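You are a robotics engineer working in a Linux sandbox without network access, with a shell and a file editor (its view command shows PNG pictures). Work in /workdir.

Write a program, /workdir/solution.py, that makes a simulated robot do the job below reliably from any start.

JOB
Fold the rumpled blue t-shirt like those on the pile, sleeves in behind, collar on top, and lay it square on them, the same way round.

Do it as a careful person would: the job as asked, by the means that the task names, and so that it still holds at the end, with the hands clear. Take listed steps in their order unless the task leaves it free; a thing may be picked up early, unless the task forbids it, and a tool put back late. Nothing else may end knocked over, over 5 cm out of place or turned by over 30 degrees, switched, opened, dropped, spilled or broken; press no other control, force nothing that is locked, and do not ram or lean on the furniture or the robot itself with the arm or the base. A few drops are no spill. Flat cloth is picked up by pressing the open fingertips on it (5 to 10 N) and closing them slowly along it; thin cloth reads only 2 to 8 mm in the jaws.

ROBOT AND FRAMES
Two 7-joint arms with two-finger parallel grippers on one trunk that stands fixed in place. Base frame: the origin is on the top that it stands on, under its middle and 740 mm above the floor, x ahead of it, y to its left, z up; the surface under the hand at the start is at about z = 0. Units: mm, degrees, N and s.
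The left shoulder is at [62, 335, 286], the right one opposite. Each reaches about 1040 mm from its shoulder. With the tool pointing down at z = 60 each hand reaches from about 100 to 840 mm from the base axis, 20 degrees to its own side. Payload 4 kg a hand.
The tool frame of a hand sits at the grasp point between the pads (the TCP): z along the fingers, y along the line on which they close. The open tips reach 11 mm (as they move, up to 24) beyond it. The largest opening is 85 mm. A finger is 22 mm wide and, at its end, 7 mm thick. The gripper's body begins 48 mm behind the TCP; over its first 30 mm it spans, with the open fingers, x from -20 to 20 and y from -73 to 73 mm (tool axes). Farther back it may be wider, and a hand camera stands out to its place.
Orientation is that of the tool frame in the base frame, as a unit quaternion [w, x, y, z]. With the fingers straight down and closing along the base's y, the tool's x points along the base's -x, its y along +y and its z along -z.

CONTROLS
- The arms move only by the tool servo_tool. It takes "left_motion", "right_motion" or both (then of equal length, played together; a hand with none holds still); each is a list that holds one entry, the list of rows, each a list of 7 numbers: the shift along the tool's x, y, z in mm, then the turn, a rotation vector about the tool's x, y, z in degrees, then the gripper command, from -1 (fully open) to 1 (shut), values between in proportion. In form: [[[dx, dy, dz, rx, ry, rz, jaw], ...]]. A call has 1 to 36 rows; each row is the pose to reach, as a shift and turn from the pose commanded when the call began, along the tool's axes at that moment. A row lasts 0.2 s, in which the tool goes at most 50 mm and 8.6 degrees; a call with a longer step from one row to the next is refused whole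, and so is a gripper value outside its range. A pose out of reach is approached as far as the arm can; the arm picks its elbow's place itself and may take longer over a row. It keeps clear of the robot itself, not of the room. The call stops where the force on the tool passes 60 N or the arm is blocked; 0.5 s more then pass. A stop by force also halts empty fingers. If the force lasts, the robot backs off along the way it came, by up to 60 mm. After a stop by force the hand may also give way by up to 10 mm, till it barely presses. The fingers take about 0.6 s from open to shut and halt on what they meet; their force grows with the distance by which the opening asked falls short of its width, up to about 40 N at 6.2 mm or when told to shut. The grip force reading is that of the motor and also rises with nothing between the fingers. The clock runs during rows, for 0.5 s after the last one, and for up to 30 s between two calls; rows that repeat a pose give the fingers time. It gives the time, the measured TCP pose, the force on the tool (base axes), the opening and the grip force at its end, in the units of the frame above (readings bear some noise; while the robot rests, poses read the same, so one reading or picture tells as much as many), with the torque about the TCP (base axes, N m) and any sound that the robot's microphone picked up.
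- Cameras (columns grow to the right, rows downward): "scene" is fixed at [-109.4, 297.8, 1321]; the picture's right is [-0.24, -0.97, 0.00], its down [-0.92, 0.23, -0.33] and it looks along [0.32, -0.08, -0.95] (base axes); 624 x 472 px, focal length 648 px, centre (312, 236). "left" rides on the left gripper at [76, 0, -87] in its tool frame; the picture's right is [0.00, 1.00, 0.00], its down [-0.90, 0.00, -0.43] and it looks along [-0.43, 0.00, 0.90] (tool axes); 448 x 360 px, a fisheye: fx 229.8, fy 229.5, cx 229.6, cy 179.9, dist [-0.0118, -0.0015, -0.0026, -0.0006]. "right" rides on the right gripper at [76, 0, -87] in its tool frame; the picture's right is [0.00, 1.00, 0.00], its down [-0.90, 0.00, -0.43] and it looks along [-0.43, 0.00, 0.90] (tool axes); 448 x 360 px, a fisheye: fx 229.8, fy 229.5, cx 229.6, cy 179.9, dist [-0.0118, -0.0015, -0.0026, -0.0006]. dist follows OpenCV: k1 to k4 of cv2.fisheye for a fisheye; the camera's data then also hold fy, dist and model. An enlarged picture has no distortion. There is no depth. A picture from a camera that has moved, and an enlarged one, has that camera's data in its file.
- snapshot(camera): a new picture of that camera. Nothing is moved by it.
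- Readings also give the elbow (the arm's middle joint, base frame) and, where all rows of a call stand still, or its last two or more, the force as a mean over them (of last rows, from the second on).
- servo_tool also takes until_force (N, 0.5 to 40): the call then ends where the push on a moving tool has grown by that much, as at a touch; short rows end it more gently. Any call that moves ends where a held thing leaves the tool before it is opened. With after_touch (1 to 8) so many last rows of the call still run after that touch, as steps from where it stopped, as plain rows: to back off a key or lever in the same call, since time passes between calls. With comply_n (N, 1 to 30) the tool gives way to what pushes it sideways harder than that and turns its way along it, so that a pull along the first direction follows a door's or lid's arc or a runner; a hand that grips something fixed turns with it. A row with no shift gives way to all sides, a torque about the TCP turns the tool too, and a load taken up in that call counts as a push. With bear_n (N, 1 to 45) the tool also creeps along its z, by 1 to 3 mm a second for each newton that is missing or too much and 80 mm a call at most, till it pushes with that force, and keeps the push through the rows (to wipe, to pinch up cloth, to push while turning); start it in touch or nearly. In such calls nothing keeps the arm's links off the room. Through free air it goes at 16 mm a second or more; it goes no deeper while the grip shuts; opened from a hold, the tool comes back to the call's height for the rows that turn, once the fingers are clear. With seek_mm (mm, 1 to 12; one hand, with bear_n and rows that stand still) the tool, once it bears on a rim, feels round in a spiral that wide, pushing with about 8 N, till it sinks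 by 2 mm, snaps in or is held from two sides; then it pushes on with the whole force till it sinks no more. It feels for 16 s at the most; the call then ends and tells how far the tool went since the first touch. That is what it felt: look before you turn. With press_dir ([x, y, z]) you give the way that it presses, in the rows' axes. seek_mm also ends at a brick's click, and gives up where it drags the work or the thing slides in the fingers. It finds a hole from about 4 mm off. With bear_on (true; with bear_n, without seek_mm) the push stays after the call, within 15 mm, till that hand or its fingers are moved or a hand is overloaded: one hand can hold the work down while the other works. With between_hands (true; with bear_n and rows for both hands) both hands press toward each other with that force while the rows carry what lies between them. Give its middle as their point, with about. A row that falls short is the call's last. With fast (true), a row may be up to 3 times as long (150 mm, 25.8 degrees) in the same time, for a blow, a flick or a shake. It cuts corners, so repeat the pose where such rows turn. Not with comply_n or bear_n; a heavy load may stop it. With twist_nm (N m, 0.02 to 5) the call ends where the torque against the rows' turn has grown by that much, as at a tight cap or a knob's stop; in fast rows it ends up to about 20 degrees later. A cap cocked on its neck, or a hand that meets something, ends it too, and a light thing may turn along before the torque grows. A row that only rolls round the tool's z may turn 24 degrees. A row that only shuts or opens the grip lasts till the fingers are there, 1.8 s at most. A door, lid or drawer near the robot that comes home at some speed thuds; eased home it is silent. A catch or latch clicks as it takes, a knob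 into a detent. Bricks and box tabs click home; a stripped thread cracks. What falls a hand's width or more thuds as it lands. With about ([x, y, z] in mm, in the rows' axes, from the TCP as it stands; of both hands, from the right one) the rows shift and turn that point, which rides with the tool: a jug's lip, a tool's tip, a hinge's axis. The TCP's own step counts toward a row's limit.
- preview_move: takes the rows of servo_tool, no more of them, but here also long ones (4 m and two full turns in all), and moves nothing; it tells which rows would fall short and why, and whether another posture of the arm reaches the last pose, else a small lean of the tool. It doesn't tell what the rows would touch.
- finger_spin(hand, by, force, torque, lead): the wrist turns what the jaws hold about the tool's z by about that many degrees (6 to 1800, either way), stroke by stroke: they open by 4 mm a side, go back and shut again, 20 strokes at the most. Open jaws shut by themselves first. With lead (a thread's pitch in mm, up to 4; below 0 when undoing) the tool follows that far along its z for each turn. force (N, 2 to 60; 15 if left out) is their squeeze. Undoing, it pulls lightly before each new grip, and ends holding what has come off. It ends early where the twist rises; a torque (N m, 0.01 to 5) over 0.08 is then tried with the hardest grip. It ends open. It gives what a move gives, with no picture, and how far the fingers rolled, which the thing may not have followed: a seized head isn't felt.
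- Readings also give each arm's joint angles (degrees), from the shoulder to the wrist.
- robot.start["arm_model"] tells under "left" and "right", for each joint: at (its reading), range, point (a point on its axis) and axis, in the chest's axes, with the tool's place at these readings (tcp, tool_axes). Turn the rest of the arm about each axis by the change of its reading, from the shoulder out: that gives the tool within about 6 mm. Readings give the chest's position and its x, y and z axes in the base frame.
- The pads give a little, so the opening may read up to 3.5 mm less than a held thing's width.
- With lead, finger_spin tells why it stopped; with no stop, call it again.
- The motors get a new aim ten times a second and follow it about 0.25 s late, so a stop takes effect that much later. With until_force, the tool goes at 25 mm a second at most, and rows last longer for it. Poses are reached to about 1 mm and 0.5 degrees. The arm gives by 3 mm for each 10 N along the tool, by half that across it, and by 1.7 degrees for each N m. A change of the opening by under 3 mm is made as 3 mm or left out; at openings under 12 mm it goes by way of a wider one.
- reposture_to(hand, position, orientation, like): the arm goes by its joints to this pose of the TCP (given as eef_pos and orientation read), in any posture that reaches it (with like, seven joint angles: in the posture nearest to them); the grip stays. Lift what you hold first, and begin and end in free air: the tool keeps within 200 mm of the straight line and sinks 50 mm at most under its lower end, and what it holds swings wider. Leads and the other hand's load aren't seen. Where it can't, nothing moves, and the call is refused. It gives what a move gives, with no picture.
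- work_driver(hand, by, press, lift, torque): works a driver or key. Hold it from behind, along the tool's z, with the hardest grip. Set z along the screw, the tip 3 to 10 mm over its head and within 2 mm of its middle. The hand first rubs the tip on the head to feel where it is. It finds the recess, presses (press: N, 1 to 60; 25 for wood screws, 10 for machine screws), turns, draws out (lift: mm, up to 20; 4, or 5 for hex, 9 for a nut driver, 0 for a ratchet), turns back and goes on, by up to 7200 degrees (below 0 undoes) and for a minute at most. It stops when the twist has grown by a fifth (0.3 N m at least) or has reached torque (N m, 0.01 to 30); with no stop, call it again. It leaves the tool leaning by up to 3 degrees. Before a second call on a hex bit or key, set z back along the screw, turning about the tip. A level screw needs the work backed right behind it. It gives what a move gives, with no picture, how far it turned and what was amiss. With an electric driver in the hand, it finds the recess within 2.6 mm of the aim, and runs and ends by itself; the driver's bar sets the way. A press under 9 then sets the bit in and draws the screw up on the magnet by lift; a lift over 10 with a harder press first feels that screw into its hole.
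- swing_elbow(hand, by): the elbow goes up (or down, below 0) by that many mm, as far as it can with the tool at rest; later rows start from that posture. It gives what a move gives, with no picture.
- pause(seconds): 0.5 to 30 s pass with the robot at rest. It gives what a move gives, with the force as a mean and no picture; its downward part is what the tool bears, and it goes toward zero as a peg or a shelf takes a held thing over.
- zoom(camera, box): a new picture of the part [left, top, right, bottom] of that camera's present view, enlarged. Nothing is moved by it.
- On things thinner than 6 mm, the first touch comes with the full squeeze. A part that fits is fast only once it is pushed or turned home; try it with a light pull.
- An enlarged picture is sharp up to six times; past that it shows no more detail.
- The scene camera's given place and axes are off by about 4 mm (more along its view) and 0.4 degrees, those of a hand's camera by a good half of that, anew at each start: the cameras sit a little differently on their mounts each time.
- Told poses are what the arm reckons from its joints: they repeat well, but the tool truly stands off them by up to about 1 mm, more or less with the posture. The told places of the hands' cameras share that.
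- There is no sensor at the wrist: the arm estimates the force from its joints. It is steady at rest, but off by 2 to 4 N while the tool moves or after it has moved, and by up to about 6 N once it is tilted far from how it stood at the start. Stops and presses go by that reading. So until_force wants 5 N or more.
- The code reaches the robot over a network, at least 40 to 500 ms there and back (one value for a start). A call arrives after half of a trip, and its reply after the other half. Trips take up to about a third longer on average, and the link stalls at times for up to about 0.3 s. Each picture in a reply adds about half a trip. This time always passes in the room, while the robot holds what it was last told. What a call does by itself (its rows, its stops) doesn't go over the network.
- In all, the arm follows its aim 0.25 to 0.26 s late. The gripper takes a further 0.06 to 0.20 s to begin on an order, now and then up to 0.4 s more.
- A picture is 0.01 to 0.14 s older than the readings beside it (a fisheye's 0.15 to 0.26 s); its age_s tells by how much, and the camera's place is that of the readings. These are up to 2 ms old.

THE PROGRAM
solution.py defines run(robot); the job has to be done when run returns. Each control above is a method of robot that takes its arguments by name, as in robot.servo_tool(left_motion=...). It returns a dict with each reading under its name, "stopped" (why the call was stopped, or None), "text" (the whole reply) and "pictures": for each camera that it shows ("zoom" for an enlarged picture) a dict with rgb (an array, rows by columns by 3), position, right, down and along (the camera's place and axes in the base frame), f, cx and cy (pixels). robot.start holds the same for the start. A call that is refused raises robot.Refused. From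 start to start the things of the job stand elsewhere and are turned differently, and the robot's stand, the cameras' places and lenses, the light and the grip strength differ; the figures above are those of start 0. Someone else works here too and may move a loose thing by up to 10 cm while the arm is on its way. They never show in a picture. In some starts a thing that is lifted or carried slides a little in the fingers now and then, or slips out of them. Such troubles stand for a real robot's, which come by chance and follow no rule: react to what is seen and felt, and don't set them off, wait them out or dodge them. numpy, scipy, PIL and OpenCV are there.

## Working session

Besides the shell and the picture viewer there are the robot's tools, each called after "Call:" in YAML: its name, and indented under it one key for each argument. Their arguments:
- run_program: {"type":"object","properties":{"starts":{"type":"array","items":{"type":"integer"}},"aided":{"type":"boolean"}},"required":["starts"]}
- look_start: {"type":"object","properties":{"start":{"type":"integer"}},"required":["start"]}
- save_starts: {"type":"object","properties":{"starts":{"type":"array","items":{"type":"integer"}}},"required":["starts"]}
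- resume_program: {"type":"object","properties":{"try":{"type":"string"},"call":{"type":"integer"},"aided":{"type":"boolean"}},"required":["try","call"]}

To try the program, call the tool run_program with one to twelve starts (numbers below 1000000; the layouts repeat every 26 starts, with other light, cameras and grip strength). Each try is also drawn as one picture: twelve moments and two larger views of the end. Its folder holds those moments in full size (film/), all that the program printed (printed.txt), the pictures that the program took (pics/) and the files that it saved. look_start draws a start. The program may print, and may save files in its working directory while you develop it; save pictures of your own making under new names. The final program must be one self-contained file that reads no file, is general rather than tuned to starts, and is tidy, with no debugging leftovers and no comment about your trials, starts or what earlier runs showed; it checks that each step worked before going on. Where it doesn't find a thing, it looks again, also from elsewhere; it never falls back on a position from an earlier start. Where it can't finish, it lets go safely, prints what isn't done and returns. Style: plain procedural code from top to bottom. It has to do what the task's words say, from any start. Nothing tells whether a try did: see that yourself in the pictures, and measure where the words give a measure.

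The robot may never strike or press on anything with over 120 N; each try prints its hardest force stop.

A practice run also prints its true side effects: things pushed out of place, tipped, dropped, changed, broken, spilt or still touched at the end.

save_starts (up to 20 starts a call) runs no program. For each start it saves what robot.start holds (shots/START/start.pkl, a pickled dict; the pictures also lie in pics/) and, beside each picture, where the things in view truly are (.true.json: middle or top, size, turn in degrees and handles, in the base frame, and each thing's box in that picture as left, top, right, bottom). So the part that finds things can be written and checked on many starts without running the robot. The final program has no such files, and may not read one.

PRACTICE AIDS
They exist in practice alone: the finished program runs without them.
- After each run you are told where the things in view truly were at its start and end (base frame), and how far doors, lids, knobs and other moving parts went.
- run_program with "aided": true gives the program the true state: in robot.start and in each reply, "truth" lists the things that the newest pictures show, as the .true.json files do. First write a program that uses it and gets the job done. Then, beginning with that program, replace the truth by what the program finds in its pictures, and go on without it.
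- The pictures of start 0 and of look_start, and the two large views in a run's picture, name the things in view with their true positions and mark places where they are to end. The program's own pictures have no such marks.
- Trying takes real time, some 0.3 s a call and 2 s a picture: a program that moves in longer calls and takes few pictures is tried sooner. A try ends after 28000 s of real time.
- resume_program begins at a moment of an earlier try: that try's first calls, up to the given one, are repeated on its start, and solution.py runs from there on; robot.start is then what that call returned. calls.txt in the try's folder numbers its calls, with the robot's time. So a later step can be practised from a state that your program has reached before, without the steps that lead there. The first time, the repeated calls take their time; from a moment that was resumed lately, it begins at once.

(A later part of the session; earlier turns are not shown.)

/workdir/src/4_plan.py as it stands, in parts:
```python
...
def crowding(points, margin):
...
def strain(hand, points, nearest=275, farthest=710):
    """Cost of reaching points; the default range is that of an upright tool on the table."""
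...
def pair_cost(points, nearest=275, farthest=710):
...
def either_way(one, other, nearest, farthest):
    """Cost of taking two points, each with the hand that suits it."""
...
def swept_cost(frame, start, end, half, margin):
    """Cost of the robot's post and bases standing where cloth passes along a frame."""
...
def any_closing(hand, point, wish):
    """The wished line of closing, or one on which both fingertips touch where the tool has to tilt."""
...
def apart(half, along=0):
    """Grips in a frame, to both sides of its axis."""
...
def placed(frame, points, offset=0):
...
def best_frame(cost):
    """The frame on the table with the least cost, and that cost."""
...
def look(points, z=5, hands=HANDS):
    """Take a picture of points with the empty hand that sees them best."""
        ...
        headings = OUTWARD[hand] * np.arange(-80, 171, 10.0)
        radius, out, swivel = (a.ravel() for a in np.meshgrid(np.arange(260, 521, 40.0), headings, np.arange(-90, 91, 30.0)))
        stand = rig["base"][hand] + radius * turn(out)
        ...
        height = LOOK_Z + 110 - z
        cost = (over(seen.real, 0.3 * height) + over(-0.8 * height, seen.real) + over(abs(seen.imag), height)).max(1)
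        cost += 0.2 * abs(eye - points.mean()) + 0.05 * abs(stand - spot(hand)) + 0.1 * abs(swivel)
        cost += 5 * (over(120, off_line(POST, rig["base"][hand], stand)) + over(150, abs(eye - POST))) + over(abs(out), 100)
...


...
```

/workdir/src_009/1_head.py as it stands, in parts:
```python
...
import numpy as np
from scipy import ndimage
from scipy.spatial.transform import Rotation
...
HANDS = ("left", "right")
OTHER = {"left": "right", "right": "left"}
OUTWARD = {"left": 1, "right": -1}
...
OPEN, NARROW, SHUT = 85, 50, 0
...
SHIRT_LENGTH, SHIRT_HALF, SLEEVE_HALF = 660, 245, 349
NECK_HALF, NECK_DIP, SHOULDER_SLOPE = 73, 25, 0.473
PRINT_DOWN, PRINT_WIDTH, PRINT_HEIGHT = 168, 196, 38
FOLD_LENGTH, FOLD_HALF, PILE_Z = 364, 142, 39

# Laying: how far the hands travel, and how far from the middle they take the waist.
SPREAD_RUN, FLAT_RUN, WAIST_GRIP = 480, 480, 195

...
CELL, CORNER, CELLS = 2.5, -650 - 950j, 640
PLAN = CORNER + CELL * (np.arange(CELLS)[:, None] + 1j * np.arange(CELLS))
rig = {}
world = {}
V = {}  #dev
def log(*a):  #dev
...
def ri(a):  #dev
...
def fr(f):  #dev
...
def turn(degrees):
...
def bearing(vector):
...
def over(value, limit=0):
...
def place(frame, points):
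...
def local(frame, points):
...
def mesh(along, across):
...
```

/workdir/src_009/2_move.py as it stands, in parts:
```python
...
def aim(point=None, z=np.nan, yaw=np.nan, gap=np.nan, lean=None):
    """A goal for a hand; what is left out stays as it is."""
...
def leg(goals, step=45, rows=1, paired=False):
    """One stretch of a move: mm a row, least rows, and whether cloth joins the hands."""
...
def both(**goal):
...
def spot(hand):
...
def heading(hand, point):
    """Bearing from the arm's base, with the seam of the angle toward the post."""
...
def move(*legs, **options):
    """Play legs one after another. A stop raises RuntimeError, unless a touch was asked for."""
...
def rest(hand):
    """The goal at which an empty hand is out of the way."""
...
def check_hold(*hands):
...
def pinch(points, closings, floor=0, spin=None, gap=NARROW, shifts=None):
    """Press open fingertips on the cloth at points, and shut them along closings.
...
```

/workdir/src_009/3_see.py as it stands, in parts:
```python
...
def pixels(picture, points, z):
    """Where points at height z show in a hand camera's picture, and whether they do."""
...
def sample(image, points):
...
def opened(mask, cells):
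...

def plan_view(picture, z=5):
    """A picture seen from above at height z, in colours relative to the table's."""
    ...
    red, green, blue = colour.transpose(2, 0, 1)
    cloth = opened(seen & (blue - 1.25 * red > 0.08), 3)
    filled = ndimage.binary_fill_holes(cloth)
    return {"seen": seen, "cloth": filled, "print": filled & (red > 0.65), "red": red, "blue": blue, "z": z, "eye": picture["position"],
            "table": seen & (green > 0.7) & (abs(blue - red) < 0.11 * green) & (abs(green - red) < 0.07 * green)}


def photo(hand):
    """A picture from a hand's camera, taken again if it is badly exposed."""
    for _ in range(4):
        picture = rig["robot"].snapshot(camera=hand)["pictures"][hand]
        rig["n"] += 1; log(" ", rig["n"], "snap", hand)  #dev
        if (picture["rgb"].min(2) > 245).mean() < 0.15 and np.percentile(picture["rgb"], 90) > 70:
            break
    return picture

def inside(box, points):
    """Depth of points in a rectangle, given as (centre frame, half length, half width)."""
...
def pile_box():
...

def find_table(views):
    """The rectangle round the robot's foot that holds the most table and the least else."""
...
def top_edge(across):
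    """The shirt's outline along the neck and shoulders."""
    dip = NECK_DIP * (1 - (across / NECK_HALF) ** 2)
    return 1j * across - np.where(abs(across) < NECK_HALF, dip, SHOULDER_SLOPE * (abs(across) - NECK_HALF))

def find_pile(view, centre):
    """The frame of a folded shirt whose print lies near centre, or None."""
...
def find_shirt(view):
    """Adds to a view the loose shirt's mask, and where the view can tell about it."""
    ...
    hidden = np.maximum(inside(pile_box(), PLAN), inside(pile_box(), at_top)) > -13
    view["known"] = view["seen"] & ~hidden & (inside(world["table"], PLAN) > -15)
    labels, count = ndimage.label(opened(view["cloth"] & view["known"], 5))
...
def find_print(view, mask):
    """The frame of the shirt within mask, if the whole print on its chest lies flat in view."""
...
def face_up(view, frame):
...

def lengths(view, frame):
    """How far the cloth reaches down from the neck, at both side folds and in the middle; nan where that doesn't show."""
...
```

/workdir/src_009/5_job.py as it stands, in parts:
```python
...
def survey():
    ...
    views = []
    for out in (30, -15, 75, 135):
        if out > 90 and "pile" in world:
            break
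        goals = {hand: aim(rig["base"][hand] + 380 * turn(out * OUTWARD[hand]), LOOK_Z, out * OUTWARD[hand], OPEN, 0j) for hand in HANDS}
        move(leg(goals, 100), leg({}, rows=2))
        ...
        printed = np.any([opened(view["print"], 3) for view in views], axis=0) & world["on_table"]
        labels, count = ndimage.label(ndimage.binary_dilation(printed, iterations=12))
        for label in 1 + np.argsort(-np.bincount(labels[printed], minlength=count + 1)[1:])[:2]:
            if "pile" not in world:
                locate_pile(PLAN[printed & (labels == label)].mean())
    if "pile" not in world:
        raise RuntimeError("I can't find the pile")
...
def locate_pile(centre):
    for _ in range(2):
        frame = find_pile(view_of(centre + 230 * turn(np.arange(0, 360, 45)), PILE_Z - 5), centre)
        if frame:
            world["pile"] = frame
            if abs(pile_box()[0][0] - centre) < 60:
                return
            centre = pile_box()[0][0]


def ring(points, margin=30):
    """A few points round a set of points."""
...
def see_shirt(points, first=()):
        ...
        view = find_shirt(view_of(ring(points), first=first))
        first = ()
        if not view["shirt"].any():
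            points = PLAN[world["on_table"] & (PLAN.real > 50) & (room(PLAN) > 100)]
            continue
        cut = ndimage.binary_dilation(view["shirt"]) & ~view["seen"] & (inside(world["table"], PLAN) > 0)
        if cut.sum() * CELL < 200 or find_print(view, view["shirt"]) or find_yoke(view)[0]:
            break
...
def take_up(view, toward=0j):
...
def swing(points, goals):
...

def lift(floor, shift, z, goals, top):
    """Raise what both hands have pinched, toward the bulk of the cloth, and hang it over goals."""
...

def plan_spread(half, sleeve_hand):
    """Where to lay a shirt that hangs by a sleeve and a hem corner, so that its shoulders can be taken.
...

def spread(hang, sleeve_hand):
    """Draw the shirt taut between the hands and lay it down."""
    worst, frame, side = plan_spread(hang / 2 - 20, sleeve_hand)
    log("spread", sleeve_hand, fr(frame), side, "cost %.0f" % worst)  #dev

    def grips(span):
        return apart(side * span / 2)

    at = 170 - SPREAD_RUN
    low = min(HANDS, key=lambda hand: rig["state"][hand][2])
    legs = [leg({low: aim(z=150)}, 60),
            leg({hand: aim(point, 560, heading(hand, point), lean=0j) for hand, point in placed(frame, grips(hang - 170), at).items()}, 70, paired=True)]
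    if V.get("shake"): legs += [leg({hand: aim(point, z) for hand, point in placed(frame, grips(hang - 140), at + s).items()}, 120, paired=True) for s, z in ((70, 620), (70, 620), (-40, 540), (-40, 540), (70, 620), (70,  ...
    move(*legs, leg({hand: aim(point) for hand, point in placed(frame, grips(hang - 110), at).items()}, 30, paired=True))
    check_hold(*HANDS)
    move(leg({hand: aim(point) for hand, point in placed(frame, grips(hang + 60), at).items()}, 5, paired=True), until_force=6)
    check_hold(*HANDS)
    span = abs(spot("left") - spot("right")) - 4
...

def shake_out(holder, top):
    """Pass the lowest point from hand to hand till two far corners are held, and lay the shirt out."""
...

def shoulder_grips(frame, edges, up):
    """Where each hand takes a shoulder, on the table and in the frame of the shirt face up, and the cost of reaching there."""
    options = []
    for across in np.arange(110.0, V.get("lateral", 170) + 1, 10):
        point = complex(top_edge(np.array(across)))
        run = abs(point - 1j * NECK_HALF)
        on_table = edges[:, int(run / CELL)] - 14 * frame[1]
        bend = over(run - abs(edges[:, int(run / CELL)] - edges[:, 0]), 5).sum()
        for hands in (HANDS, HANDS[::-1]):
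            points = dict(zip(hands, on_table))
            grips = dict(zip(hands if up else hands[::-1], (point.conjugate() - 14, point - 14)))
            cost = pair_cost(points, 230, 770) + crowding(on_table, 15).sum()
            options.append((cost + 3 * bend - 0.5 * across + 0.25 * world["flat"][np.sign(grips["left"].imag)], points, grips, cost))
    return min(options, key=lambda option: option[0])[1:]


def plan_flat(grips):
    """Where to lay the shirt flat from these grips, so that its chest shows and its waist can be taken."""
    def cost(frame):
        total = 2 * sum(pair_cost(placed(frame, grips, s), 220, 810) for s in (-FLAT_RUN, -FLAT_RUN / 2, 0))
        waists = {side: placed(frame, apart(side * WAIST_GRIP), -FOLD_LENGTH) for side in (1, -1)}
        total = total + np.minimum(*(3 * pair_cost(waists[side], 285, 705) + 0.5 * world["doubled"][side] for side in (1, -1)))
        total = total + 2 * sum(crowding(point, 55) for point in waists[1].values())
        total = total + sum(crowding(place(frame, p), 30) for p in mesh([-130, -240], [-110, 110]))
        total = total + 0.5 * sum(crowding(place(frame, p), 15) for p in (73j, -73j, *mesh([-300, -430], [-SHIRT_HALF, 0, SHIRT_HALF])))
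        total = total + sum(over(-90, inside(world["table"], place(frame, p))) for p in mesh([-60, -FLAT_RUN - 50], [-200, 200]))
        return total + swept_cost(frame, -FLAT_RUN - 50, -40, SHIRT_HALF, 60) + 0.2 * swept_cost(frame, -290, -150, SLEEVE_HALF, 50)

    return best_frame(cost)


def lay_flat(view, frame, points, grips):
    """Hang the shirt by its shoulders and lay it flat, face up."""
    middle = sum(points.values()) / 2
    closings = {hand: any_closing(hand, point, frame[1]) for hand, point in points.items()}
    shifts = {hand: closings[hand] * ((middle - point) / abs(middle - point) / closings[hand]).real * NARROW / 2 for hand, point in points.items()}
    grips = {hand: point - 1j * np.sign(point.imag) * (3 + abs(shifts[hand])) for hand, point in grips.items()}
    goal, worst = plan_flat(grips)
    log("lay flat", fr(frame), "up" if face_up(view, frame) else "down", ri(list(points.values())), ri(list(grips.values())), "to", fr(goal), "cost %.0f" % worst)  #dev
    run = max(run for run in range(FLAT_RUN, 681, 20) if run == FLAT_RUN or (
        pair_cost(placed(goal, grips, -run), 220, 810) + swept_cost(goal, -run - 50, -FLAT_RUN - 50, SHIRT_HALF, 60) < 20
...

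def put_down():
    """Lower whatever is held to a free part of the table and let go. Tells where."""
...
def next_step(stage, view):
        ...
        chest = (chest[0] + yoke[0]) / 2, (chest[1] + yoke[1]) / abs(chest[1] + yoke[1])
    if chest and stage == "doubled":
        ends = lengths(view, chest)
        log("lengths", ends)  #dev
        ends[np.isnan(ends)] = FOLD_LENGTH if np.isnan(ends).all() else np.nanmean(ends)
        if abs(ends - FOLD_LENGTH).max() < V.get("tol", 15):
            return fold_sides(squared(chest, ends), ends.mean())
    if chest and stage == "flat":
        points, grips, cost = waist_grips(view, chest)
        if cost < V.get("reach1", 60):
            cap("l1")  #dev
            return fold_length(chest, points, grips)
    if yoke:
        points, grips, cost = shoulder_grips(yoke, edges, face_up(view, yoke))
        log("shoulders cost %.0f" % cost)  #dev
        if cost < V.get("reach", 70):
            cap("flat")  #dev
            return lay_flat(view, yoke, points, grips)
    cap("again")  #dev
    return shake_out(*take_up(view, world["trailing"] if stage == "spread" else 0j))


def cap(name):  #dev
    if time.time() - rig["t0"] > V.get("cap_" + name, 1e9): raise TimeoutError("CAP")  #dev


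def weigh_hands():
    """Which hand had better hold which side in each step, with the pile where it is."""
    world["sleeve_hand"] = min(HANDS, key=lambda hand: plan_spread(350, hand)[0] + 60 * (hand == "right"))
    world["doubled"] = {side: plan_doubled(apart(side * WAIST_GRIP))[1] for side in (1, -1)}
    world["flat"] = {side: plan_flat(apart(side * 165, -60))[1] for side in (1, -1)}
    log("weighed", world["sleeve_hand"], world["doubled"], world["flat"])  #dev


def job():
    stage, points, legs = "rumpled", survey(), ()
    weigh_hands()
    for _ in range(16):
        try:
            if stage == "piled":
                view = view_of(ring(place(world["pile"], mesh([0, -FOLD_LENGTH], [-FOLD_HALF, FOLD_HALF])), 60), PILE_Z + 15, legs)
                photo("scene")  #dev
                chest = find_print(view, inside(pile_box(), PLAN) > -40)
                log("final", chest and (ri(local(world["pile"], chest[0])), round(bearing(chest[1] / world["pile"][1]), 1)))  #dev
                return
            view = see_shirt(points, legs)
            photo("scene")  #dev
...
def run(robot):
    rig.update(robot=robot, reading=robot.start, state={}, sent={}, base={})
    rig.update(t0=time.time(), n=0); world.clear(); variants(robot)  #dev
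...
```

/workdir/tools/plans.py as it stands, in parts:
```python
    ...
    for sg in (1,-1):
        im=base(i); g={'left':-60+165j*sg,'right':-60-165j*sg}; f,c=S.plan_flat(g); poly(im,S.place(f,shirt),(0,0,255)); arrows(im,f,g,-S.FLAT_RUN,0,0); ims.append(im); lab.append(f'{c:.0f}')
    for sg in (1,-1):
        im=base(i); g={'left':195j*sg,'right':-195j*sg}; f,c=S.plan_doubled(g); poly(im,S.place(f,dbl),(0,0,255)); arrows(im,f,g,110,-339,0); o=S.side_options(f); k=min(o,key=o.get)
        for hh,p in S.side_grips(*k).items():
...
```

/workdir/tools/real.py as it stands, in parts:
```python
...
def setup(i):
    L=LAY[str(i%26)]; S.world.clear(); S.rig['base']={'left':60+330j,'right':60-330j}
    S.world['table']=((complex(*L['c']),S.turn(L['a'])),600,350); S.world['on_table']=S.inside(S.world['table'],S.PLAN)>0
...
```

View /workdir/view/a.png

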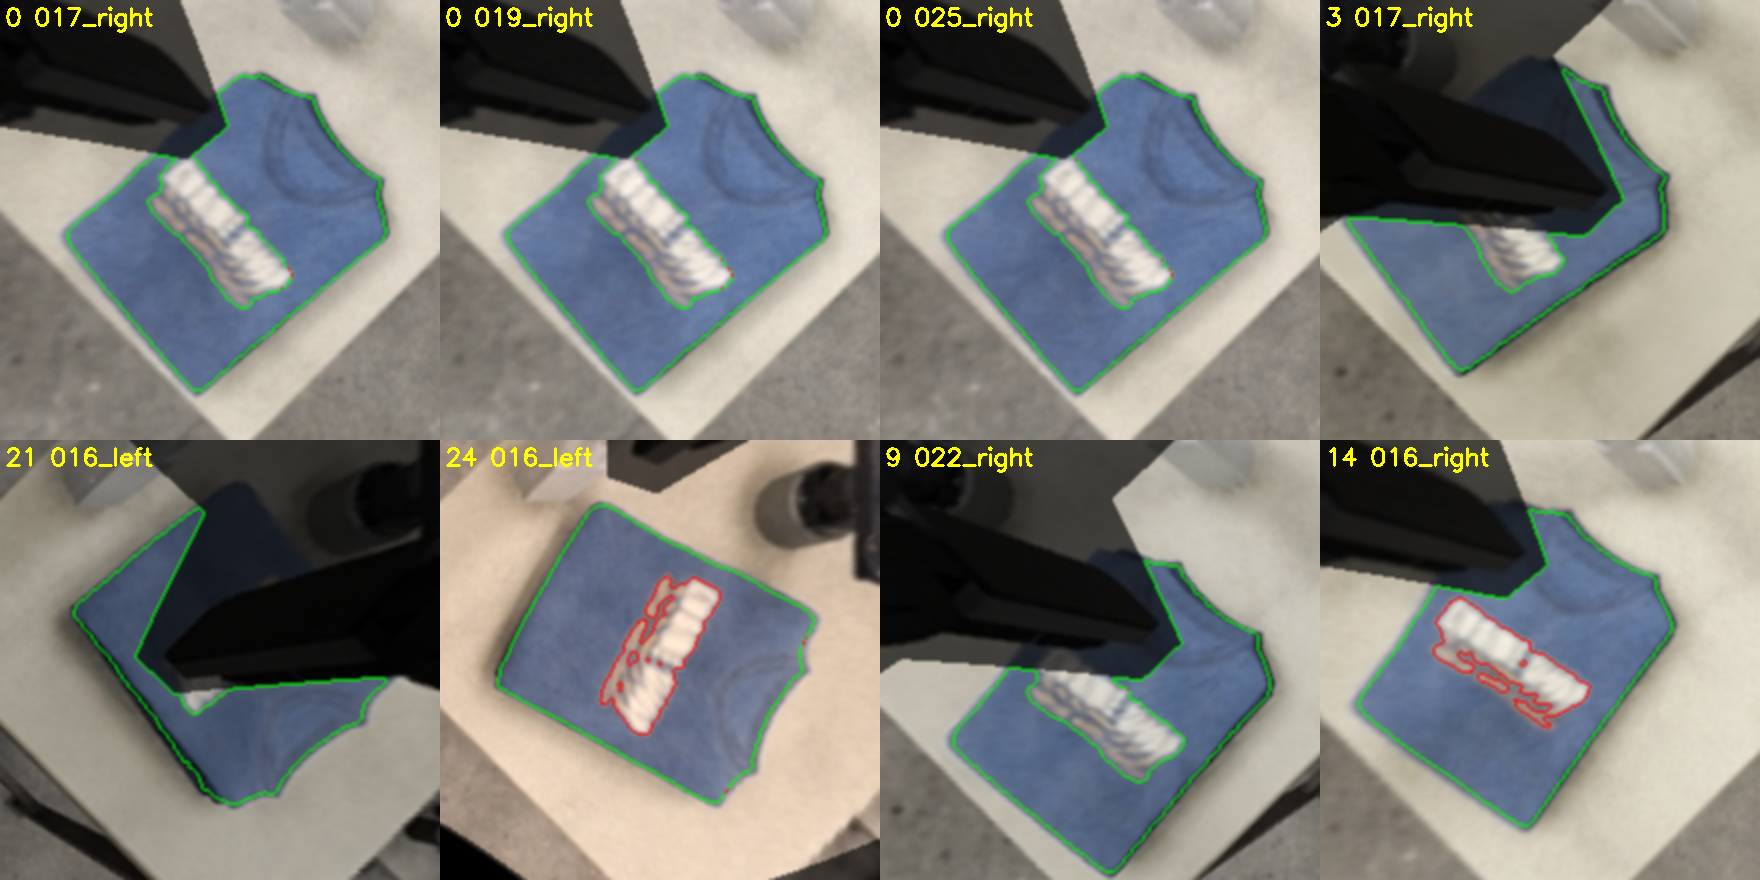

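```bash
cd /workdir; python3 - <<'E'
import re
def sub(f,a,b,n=1):
    s=open(f).read(); assert s.count(a)>=1,(f,a); assert n!=1 or s.count(a)==1,(f,a,s.count(a)); open(f,'w').write(s.replace(a,b))
H,M,SEE,P,J=['src/'+x for x in('1_head.py','2_move.py','3_see.py','4_plan.py','5_job.py')]
sub(H,'''NECK_HALF, NECK_DIP, SHOULDER_SLOPE = 73, 25, 0.473
PRINT_DOWN, PRINT_WIDTH, PRINT_HEIGHT = 168, 196, 38''','''NECK_HALF, NECK_DIP, SEAM_HALF, SEAM_DOWN, SLEEVE_DOWN = 73, 25, 204, 62, 189
PRINT_DOWN, PRINT_WIDTH, PRINT_HEIGHT = 176, 196, 38''')
sub(H,'''# Laying: how far the hands travel, and how far from the middle they take the waist.
SPREAD_RUN, FLAT_RUN, WAIST_GRIP = 480, 480, 195''','''# Laying: how far the hands travel, and how far from the middle they take the cloth.
SPREAD_RUN, FLAT_RUN, WIDE_GRIP = 480, 480, 222

# Where folds are aimed, from the neck and from the middle; they roll a little as they are laid.
WAIST_LINE, LOW_LINE, NEAR_LINE, FAR_LINE = 349, 400, 149, 175''')
sub(SEE,'''    cloth = opened(seen & (blue - 1.25 * red > 0.08), 3)
    filled = ndimage.binary_fill_holes(cloth)
''','''    cloth = opened(seen & ((blue - red > 0.04) & (red > 0.6) if glaring(picture) else blue - 1.25 * red > 0.08), 3)
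    labels, count = ndimage.label(seen & ~cloth)
    size, by_cloth, by_edge = (np.bincount(labels[where], minlength=count + 1)
                               for where in (seen, ndimage.binary_dilation(cloth), ndimage.binary_dilation(~seen)))
    filled = cloth | (labels > 0) & ((size * CELL ** 2 < 22000) & (by_cloth > 1.8 * by_edge))[labels]
''')
sub(SEE,'''def plan_view(picture, z=5):''','''def glaring(picture):
    return (picture["rgb"].min(2) > 245).mean() > 0.15


def plan_view(picture, z=5):''')
sub(SEE,'''    for _ in range(4):
        picture = rig["robot"].snapshot(camera=hand)["pictures"][hand]
        rig["n"] += 1; log(" ", rig["n"], "snap", hand)  #dev
        if (picture["rgb"].min(2) > 245).mean() < 0.15 and np.percentile(picture["rgb"], 90) > 70:
            break
    return picture''','''    for _ in range(2):
        picture = rig["robot"].snapshot(camera=hand)["pictures"][hand]
        rig["n"] += 1; log(" ", rig["n"], "snap", hand)  #dev
        if hand == "scene": return  #dev
        rig["dazzled"][hand] = glaring(picture)
        if not glaring(picture) and np.percentile(picture["rgb"], 90) > 70:
            break
    return picture''')
sub(SEE,'''    """The shirt's outline along the neck and shoulders."""
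    dip = NECK_DIP * (1 - (across / NECK_HALF) ** 2)
    return 1j * across - np.where(abs(across) < NECK_HALF, dip, SHOULDER_SLOPE * (abs(across) - NECK_HALF))''','''    """The shirt's outline along the neck, shoulders and sleeves."""
    slope = np.interp(abs(across), [NECK_HALF, SEAM_HALF, SLEEVE_HALF], [0, SEAM_DOWN, SLEEVE_DOWN])
    return 1j * across - slope - NECK_DIP * over(1 - (across / NECK_HALF) ** 2)''')
sub(SEE,'''    view["known"] = view["seen"] & ~hidden''','''    view["pile_moved"] = (view["table"] & ~view["cloth"] & (inside(pile_box(), at_top) > 15)).sum() * CELL ** 2 > 3000
    view["known"] = view["seen"] & ~hidden''')
s=open(SEE).read(); s=s[:s.index('def lengths(')]+'''def cross_fold(view, frame):
    """How far below the neck the cloth ends, and by how many degrees that edge is askew; None where it doesn't show."""
    down, across = np.arange(200, 520), np.arange(-190, 191, 10.0)
    columns = place(frame, 1j * across[:, None] - down)
    ends = np.argmin(np.c_[sample(view["shirt"], columns)[:, :-1], np.zeros(len(across), bool)], axis=1)
    shown = sample(view["known"], place(frame, 1j * across - down[ends] - 3)) & (ends > 0) | (down[ends] > FOLD_LENGTH + 40)
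    log("ends", ri(np.where(shown, down[ends], 0)[::2]))  #dev
    if shown.sum() < 6:
        return None
    slope = stats.theilslopes(down[ends][shown], across[shown])[0] if np.ptp(across[shown]) > 150 else 0
    return np.median((down[ends] - slope * across)[shown]), np.degrees(slope)


def side_edges(view, frame, down):
    """How far the cloth reaches from the middle to either side, that far below the neck."""
    across = np.arange(SHIRT_HALF + 1.0)
    lines = place(frame, np.arange(-30, 31, 10) - down + 1j * np.multiply.outer([1, -1], across)[..., None])
    cloth = (sample(view["shirt"], lines) | ~sample(view["known"], lines)).all(-1)
    return np.cumprod(cloth, axis=1).sum(1)


'''
open(SEE,'w').write(s)
sub(H,'from scipy import ndimage','from scipy import ndimage, stats')
sub(P,'''        cost = (over(seen.real, 0.3 * height) + over(-0.8 * height, seen.real) + over(abs(seen.imag), height)).max(1)
        cost += 0.2''','''        cost = (over(seen.real, 0.3 * height) + 0.3 * over(-0.6 * height, seen.real) + 0.7 * over(-0.8 * height, seen.real)
                + over(abs(seen.imag), height)).max(1) + 400 * rig["dazzled"][hand]
        cost += 0.2''')
sub(P,'np.arange(260, 521, 40.0)','np.arange(260, 601, 40.0)')
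sub(J,'''    for out in (30, -15, 75, 135):
        if out > 90 and "pile" in world:
            break
        goals = {hand: aim(rig["base"][hand] + 380 * turn''','''    for out, radius in ((30, 380), (-15, 380), (75, 380), (160, 330)):
        if out > 90 and "pile" in world:
            break
        goals = {hand: aim(rig["base"][hand] + radius * turn''')
sub(J,'''        labels, count = ndimage.label(ndimage.binary_dilation(printed, iterations=12))
        for label in 1 + np.argsort(-np.bincount(labels[printed], minlength=count + 1)[1:])[:2]:
            if "pile" not in world:
                locate_pile(PLAN[printed & (labels == label)].mean())
''','''        for centre in patches(printed) + (patches(opened(cloth, 21)) if out > 90 else []):
            if "pile" not in world:
                locate_pile(centre)
''')
sub(SEE,'''def find_table(views):''','''def patches(mask):
    """The middles of the two largest patches in a mask."""
    labels, count = ndimage.label(ndimage.binary_dilation(mask, iterations=12))
    return [PLAN[mask & (labels == 1 + i)].mean() for i in np.argsort(-np.bincount(labels[mask], minlength=count + 1)[1:])[:2]]


def find_table(views):''')
sub(J,'''        first = ()
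        if not view["shirt"].any():''','''        first = ()
        if view["pile_moved"]:
            log("PILE MOVED")  #dev
            locate_pile(pile_box()[0][0])
            view = find_shirt(view)
        if not view["shirt"].any():''')
s=open(J).read()
def cut(a,b,new):
    global s
    i,j=s.index(a),s.index(b); assert i<j; s=s[:i]+new+s[j:]
cut('def lift(','def plan_spread(','''def tauten(grips, most):
    """Draw the hands apart till the cloth between them pulls. Tells the grips, as far apart as they then are."""
    line = spot("left") - spot("right")
    if most:  #dev
      move(leg({hand: aim(spot(hand) + OUTWARD[hand] * line / abs(line) * most / 2) for hand in HANDS}, 5, paired=True), until_force=6)
    check_hold(*HANDS)
    middle, span = sum(grips.values()) / 2, abs(spot("left") - spot("right")) - 5 * (most > 0)
    log("taut %.0f from %.0f, grips %.0f" % (span, abs(line), abs(grips["left"] - grips["right"])))  #dev
    return {hand: middle + (grip - middle) / abs(grip - middle) * span / 2 for hand, grip in grips.items()}


def lift(shift, z):
    """Raise what both hands have pinched, toward the bulk of the cloth."""
    move(leg(both(z=60), 35), leg({hand: aim(spot(hand) + shift, z) for hand in HANDS}, 60, paired=True))
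    check_hold(*HANDS)


def carry(goals, z, step=45):
    """Take the hanging shirt to goals and let it come to rest."""
    move(leg(pair_goals(goals, z), step, paired=True), leg({}, rows=3))
    check_hold(*HANDS)
    photo("scene")  #dev


def laying(frame, grips, path, step=45):
    """Legs that take the grips through a path of (offset in the frame, z), let go and rise."""
    legs = [leg(pair_goals(placed(frame, grips, offset), z), step, paired=True) for offset, z in path]
    return [*legs, leg(both(gap=V.get("loose", 36)), rows=2), leg(both(z=path[-1][1] + 45), 25), leg(both(z=200), 50)]


''')
cut('def spread(','def shake_out(','''def spread(hang, sleeve_hand):
    """Draw the shirt taut between the hands and lay it down."""
    worst, frame, side = plan_spread(hang / 2 - 20, sleeve_hand)
    log("spread", sleeve_hand, fr(frame), side, "cost %.0f" % worst)  #dev
    slack, wider = (placed(frame, apart(side * span / 2), 170 - SPREAD_RUN) for span in (hang - 170, hang - 110))
    low = min(HANDS, key=lambda hand: rig["state"][hand][2])
    move(leg({low: aim(z=150)}, 60), leg({hand: aim(point, 560, heading(hand, point), lean=0j) for hand, point in slack.items()}, 70, paired=True),
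         leg({hand: aim(point) for hand, point in wider.items()}, 30, paired=True))
    check_hold(*HANDS)
    grips = tauten(apart(side), 190)
    photo("scene")  #dev
    world["trailing"] = -frame[1]
    return ("spread", place(frame, mesh([-430, -50], [grip.imag for grip in grips.values()])),
            laying(frame, grips, ((-SPREAD_RUN, 510), (5 - SPREAD_RUN, 470), (-SPREAD_RUN / 2, 255), (0, 40))))


''')
cut('def shoulder_grips(','def put_down(','''def shoulder_grips(frame, edges, up):
    """Where each hand takes a shoulder, on the table and in the frame of the shirt face up, and the cost of reaching there.

    The farther out the shoulders are taken, the flatter the shirt hangs; but the edge has to lie straight up to there.
    """
    pattern = top_edge(np.arange(NECK_HALF, SLEEVE_HALF, 1.0))
    pattern = np.interp(CELL * np.arange(edges.shape[1]), np.cumsum(abs(np.diff(pattern, prepend=pattern[0]))), pattern)
    at = np.flatnonzero((pattern.imag > 110) & (pattern.imag < V.get("lateral", WIDE_GRIP) + 2))[::-3]
    bend = over(np.maximum.accumulate(abs(pattern - pattern[0]) - abs(edges - edges[:, :1]), axis=1)[:, at + 4], 4)
    on_table, in_frame = edges[:, at] - 13 * frame[1], pattern[at] - 13
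    single = crowding(on_table, 15) + 4 * bend - 0.5 * in_frame.imag
    options = []
    for hands in (HANDS, HANDS[::-1]):
        reach = pair_cost(dict(zip(hands, (on_table[0][:, None], on_table[1]))), 230, 770)
        cost = reach + single[0][:, None] + single[1]
        i, j = np.unravel_index(np.argmin(cost), cost.shape)
        grips = dict(zip(hands, (in_frame[i].conj(), in_frame[j]) if up else (in_frame[i], in_frame[j].conj())))
        options.append((cost[i, j] + 0.25 * world["flat"][np.sign(grips["left"].imag)], dict(zip(hands, (on_table[0, i], on_table[1, j]))),
                        grips, reach[i, j] + crowding(on_table[[0, 1], [i, j]], 15).sum()))
    return min(options, key=lambda option: option[0])[1:]


def plan_flat(grips):
    """Where to lay the shirt flat from these grips, so that its chest shows and its waist can be taken."""
    def cost(frame):
        total = 2 * sum(pair_cost(placed(frame, grips, s), 220, 810) for s in (-FLAT_RUN, -FLAT_RUN / 2, 0))
        waists = {side: placed(frame, apart(side * WIDE_GRIP), -WAIST_LINE) for side in (1, -1)}
        total = total + np.minimum(*(3 * pair_cost(waists[side], 285, 705) + 0.5 * world["doubled"][side] for side in (1, -1)))
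        total = total + 2 * sum(crowding(point, 45) for point in waists[1].values())
        total = total + sum(crowding(place(frame, p), 30) for p in mesh([-130, -240], [-110, 110]))
        total = total + 0.5 * sum(crowding(place(frame, p), 15) for p in (73j, -73j, *mesh([-300, -430], [-SHIRT_HALF, 0, SHIRT_HALF])))
        total = total + sum(over(-90, inside(world["table"], place(frame, p))) for p in mesh([-60, -FLAT_RUN - 50], [-200, 200]))
        return total + swept_cost(frame, -FLAT_RUN - 50, -40, SHIRT_HALF, 60) + 0.2 * swept_cost(frame, -290, -150, SLEEVE_HALF, 50)

    return best_frame(cost)


def lay_flat(view, frame, points, grips):
    """Hang the shirt by its shoulders and lay it flat, face up."""
    middle, gap = sum(points.values()) / 2, 44
    closings = {hand: any_closing(hand, point, frame[1]) for hand, point in points.items()}
    shifts = {hand: closings[hand] * ((middle - point) / abs(middle - point) / closings[hand]).real * gap / 2 for hand, point in points.items()}
    grips = {hand: point - 1j * np.sign(point.imag) * (3 + abs(shifts[hand])) for hand, point in grips.items()}
    goal, worst = plan_flat(grips)
    log("lay flat", fr(frame), "up" if face_up(view, frame) else "down", ri(list(points.values())), ri(list(grips.values())), "to", fr(goal), "cost %.0f" % worst)  #dev
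    run = max(run for run in range(FLAT_RUN, 681, 20) if run == FLAT_RUN or (
        pair_cost(placed(goal, grips, -run), 220, 810) + swept_cost(goal, -run - 50, -FLAT_RUN - 50, SHIRT_HALF, 60) < 20
        and inside(world["table"], place(goal, -run - 50 + np.array([-200j, 200j]))).min() > -70))
    pinch(points, closings, spin=spin_to(points, placed(goal, grips)), gap=gap, shifts=shifts)
    lift(0.6 * (PLAN[view["shirt"]].mean() - middle), 450)
    grips = tauten(grips, 70 + over(abs(grips["left"] - grips["right"]), abs(points["left"] - points["right"])))
    carry(placed(goal, grips, -run), 690, 60)
    log("run", run)  #dev
    world["expect"] = goal  #dev
    return ("flat", place(goal, mesh([10, -450], [-250, 250])),
            laying(goal, grips, ((-run, 40 + 0.85 * run), (-run / 2, 40 + 0.42 * run), (0, 35))))


def side_grips(side, collar_hand, length=FOLD_LENGTH):
    """The two places on a side fold by which the doubled shirt is carried; the one at the collar takes the hem too."""
    hem = 2 * length - SHIRT_LENGTH + 6
    return {collar_hand: 1j * side * NEAR_LINE - max(hem, 55) - V.get("hemgrip", 22), OTHER[collar_hand]: 1j * side * NEAR_LINE + 22 - length}


def side_options(frame):
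    """For each side fold and each hand at the collar: the cost of carrying from frame to the pile."""
    costs = {}
    for option in [(side, hand) for side in (1, -1) for hand in HANDS]:
        grips = side_grips(*option)
        far = {hand: np.conj(point) for hand, point in grips.items()}
        start, end = placed(frame, grips), placed(world["pile"], grips)
        costs[option] = (pair_cost(start, 290, 700) + 0.6 * pair_cost(end, 200, 800) + 0.3 * pair_cost(placed(world["pile"], far), 190, 1000)
                         + 0.3 * over(abs(swing(start, end)), 90))
    return costs


def waist_grips(frame, edges, down):
    """Where each hand takes the flat shirt on a line that far below the neck, and the cost of reaching there."""
    across = edges[:, None] - np.arange(SHIRT_HALF - V.get("waist", WIDE_GRIP), 110, 8)
    in_frame = 1j * across * [[1], [-1]]
    on_table = place(frame, in_frame - down)
    options = []
    for hands in (HANDS, HANDS[::-1]):
        reach = pair_cost(dict(zip(hands, (on_table[0][:, None], on_table[1]))), 255, 735) + np.add.outer(*crowding(on_table, 22))
        cost = reach - 0.4 * np.add.outer(*across) + 0.25 * world["doubled"][OUTWARD[hands[0]]]
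        best = np.unravel_index(np.argmin(cost), cost.shape)
        options.append((cost[best], dict(zip(hands, on_table[[0, 1], best])), dict(zip(hands, in_frame[[0, 1], best])), reach[best]))
    return min(options, key=lambda option: option[0])[1:]


def plan_doubled(grips, down=WAIST_LINE):
    """Where to lay the doubled shirt from these grips, so that a side fold, or after a low fold the shoulders, can be taken."""
    def cost(frame):
        total = 2 * sum(pair_cost(placed(frame, grips, s), 220, 810) for s in (70, -130, 25 - down))
        if down == LOW_LINE:
            shoulders = placed(frame, apart(WIDE_GRIP), -90).values()
            total = total + 3 * either_way(*shoulders, 280, 710) + sum(crowding(point, 55) for point in shoulders)
        else:
            total = total + 3 * np.minimum.reduce(list(side_options(frame).values()))
            total = total + sum(crowding(place(frame, p), 45) for p in mesh([-33, -FOLD_LENGTH / 2, -FOLD_LENGTH], [-FOLD_HALF, FOLD_HALF]))
        total = total + sum(crowding(place(frame, p), 45) for p in (73j, -73j))
        total = total + 0.7 * sum(crowding(place(frame, p), 20) for p in mesh([-90, -230, -FOLD_LENGTH], [-SHIRT_HALF, SHIRT_HALF]))
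        total = total + 0.2 * sum(crowding(place(frame, p), 0) for p in mesh([-200], [-SLEEVE_HALF, SLEEVE_HALF]))
        total = total + sum(over(-70, inside(world["table"], place(frame, p))) for p in mesh([100], [-SHIRT_HALF, SHIRT_HALF]))
        return total + swept_cost(frame, -down - 15, 70, SHIRT_HALF, 60)

    return best_frame(cost)


def fold_length(frame, points, grips, down):
    """Hang the flat shirt by its waist and lay it down doubled, with its hem behind."""
    goal, worst = plan_doubled(grips, down)
    hang = down - NARROW / 2
    log("length fold", fr(frame), down, ri(list(points.values())), ri(list(grips.values())), "to", fr(goal), "cost %.0f" % worst)  #dev
    pinch(points, dict.fromkeys(HANDS, frame[1]), spin=spin_to(points, placed(goal, grips, -hang)))
    lift(0, hang + 70)
    grips = tauten(grips, V.get("taut1", 40))
    carry(placed(goal, grips, 100), hang + 100, 55)
    world["expect"] = goal  #dev
    return ("opened" if down == LOW_LINE else "doubled", place(goal, mesh([20, -FOLD_LENGTH - 20], [-280, 280])),
            laying(goal, grips, ((110, hang + 60), (-hang / 2, hang / 2 - 15), (15 - hang, 25), (-hang, 20))))


def fold_sides(frame, length):
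    """Hang the doubled shirt by one side fold and lay it on the pile with both sides behind."""
    locate_pile(pile_box()[0][0])
    costs = side_options(frame)
    side, collar_hand = min(costs, key=costs.get)
    grips = side_grips(side, collar_hand, length)
    points = placed(frame, grips)
    pile = place(world["pile"], (length - FOLD_LENGTH) / 2 - 5), world["pile"][1]
    gap, inward = V.get("gap2", NARROW), -1j * side
    log("side fold", fr(frame), side, collar_hand, "cost %.0f" % min(costs.values()), ri(list(points.values())), "to", fr(pile), ri(list(placed(pile, grips).values())))  #dev
    pinch(points, dict.fromkeys(HANDS, 1j * frame[1]), spin=spin_to(points, placed(pile, grips, 100 * inward)), gap=gap)
    width, sleeve = NEAR_LINE + V.get("far", FAR_LINE), SLEEVE_HALF - V.get("far", FAR_LINE)
    lift(200 * inward * frame[1], width + sleeve + 40)
    grips = tauten(grips, V.get("taut2", 24))
    carry(placed(pile, grips, (width - sleeve) * inward), PILE_Z + width + sleeve + 25, 40)
    path = ((width - sleeve, width + sleeve - 37), (width, width - 27), (gap / 2 + 15, 40), (gap / 2, 25))
    return "piled", None, laying(pile, grips, [(w * inward, PILE_Z + z) for w, z in path], V.get("step2", 35))


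''')
cut('    if chest and stage == "doubled":','def cap(','''    if chest and stage == "doubled":
        length, skew = cross_fold(view, chest) or (FOLD_LENGTH, 0)
        log("lengths %.0f skew %.1f" % (length, skew), ri(side_edges(view, chest, 300)))  #dev
        if abs(length - FOLD_LENGTH) < V.get("tol", 13) and abs(skew) < V.get("skew", 4):
            return fold_sides((chest[0], chest[1] * turn(skew / 2)), length)
    if chest and stage == "flat":
        sides = side_edges(view, chest, WAIST_LINE)
        down = WAIST_LINE if sides.min() > V.get("side", 205) and sides.sum() > V.get("sides", 445) else LOW_LINE
        if time.time() - rig["t0"] > V.get("cap_prep", 1e9): down = WAIST_LINE  #dev
        points, grips, cost = waist_grips(chest, side_edges(view, chest, down), down)
        log("waist", ri(sides), "cost %.0f" % cost)  #dev
        if cost < V.get("reach1", 60):
            cap("l1")  #dev
            return fold_length(chest, points, grips, down)
    if yoke and stage != "doubled":
        points, grips, cost = shoulder_grips(yoke, edges, face_up(view, yoke))
        log("shoulders cost %.0f" % cost)  #dev
        if cost < V.get("reach", 70):
            cap("flat")  #dev
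            return lay_flat(view, yoke, points, grips)
    cap("again")  #dev
    return shake_out(*take_up(view, world["trailing"] if stage == "spread" else 0j))


def take_off_pile():
    """Take hold of the shirt that lies on the pile. Tells the hand, and how high it has to go for the shirt to hang free."""
    centre, way = pile_box()[0]
    hand = min(HANDS, key=lambda h: strain(h, centre) + 15 * (h == world["sleeve_hand"]))
    log("off pile", hand)  #dev
    move(leg({OTHER[hand]: rest(OTHER[hand])}, 100))
    pinch({hand: centre}, {hand: any_closing(hand, centre, way)}, PILE_Z + 12)
    move(leg({hand: aim(z=600)}, 50))
    return hand, 560


def final_look(first):
    points = ring(place(world["pile"], mesh([0, -FOLD_LENGTH], [-FOLD_HALF, FOLD_HALF])), 40)
    hand, goal = look(points, PILE_Z + 15)
    move(*first, leg({hand: goal, OTHER[hand]: rest(OTHER[hand])}, 100), leg({}, rows=1))
    view = plan_view(photo(hand), PILE_Z + 15)
    photo("scene")  #dev
    chest = find_print(view, inside(pile_box(), PLAN) > -40)
    log("final", chest and (ri(local(world["pile"], chest[0])), round(bearing(chest[1] / world["pile"][1]), 1)))  #dev
    stand, out = spot(hand), turn(rig["state"][hand][3])
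    for shift in (0, 70j + 40, -70j + 40):
        if shift:
            move(leg({hand: aim(stand + shift * out)}), leg({}, rows=2))
        c, r, _ = pixels(photo(hand), points, PILE_Z + 15)
        rig["robot"].zoom(camera=hand, box=[max(0, int(c.min())), max(0, int(r.min())), min(447, int(c.max())), min(359, int(r.max()))])
        rig["n"] += 1; log(" ", rig["n"], "zoom", hand)  #dev


''')
s=s.replace('apart(side * WAIST_GRIP)','apart(side * WIDE_GRIP)').replace('apart(side * 165, -60)','apart(side * 205, -80)')
cut('            if stage == "piled":','            view = see_shirt(points, legs)','''            if stage == "piled":
                final_look(legs)
                cap("redo")  #dev
                stage, points, legs = shake_out(*take_off_pile())
''')
s=s.replace('state={}, sent={}, base={})','state={}, sent={}, base={}, dazzled=dict.fromkeys(HANDS, False))')
s=s.replace('for _ in range(16):','for _ in range(30):')
open(J,'w').write(s)
E
cat > src/6_dev.py <<'E'


def variants(robot):  #dev
    V.update(cap_redo=0)  #dev
E
./mk.sh; cat tools/lay.py
python3 - <<'E'
import json
P={0:[[-190,-245],-35-90],3:[[-262,-220],-40-90],9:[[-273,-217],-130],14:[[-213,-174],-125],21:[[-215,160],-140-90],24:[[-197,190],-209],5:[[156,-619],-90],15:[[249,-608],-87],23:[[100,-583],-97]}
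json.dump(P,open('/workdir/tools/piles.json','w'))
E
sed -i "s#^OUT=\[\]#for i,p in json.load(open('/workdir/tools/piles.json')).items(): LAY[i]['pile']=p\nOUT=[]#; s#S.rig\['base'\]=#S.rig['dazzled']=dict(left=0,right=0); S.rig['base']=#" tools/real.py
python3 - <<'E'
import sys; sys.path[:0]=['/workdir/tools']
from real import *
for i,f in((0,'017_right'),(0,'019_right'),(0,'025_right'),(0,'032_right'),(3,'017_right'),(21,'016_left'),(24,'016_left'),(9,'022_right'),(14,'016_right')):
    p=load(f'runs/010_start{i}/pics/{f}.png'); setup(i); v=S.plan_view(p,34)
    c=-220-200j if i not in(21,24) else -200+200j
    OUT.clear(); print(i,S.find_pile(v,c) is not None,OUT,v['print'].sum())
E
```

```text
import sys,os; sys.path[:0]=['/workdir/tools','/workdir']
import numpy as np,cv2,solution as S
from mock import LAY
from mont import mont
def px(z): z=np.atleast_1d(z); return np.int32(np.c_[(650-z.imag)/4,(850-z.real)/4])
def poly(im,z,col,closed=True): cv2.polylines(im,[px(np.array(z))],closed,col,1,cv2.LINE_AA)
def base(i):
    L=LAY[str(i)]; d=S.turn(L['pile'][1]+90); S.world.update(pile=(complex(*L['pile'][0])+186*d,d),table=((complex(*L['c']),S.turn(L['a'])),600,350))
    S.rig.update(base={'left':60+330j,'right':60-330j},state={'left':S.aim(300+100j,300,0,0,0j),'right':S.aim(300-200j,300,0,0,0j)})
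    im=np.full((360,400,3),255,np.uint8)
    for b in (60+330j,60-330j):
        for r in (260,730): poly(im,b+r*S.turn(np.arange(0,360,5)),(215,215,215))
    poly(im,S.place(S.world['table'][0],np.array([600+350j,600-350j,-600-350j,-600+350j])),(0,0,0))
    poly(im,S.place(S.world['pile'],np.r_[S.top_edge(np.linspace(-143,143,20)),-372+143j,-372-143j]),(150,0,0))
    for b in(0,-80,60+330j,60-330j): cv2.circle(im,px(b)[0].tolist(),12,(0,0,0),1)
    return im
if __name__=='__main__':
    mont([base(i) for i in sys.argv[1:]],4,'/workdir/view/a.png',1,sys.argv[1:])
0 True ['pile [-218,-219]@-50.9 miss 5.2 0.21'] 1985
0 True ['pile [-218,-219]@-51.1 miss 5.2 0.21'] 2005
0 True ['pile [-219,-219]@-51.0 miss 5.1 0.21'] 1992
0 True ['pile [-222,-217]@-50.6 miss 5.0 0.25'] 1951
3 False [] 0
21 False [] 0
24 True ['pile [-195,197]@-118.8 miss 5.2 0.16'] 2285
9 True ['pile [-269,-220]@-38.4 miss 4.9 0.24'] 1767
14 True ['pile [-211,-175]@-36.0 miss 4.7 0.19'] 2090
```

```bash
cd /workdir; python3 - <<'E'
import json
P=json.load(open('tools/piles.json')); P['0']=[[-219,-219],-141]; json.dump(P,open('tools/piles.json','w'))
E
sed -i "s/-60+165j\*sg,'right':-60-165j\*sg/-80+210j*sg,'right':-80-210j*sg/; s/195j\*sg,'right':-195j\*sg/222j*sg,'right':-222j*sg/" tools/plans.py; OMP_NUM_THREADS=1 python3 tools/plans.py 1 6 12 2 5
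```

```text
1 0.6
6 0.5
12 0.5
2 0.6
5 0.6
```

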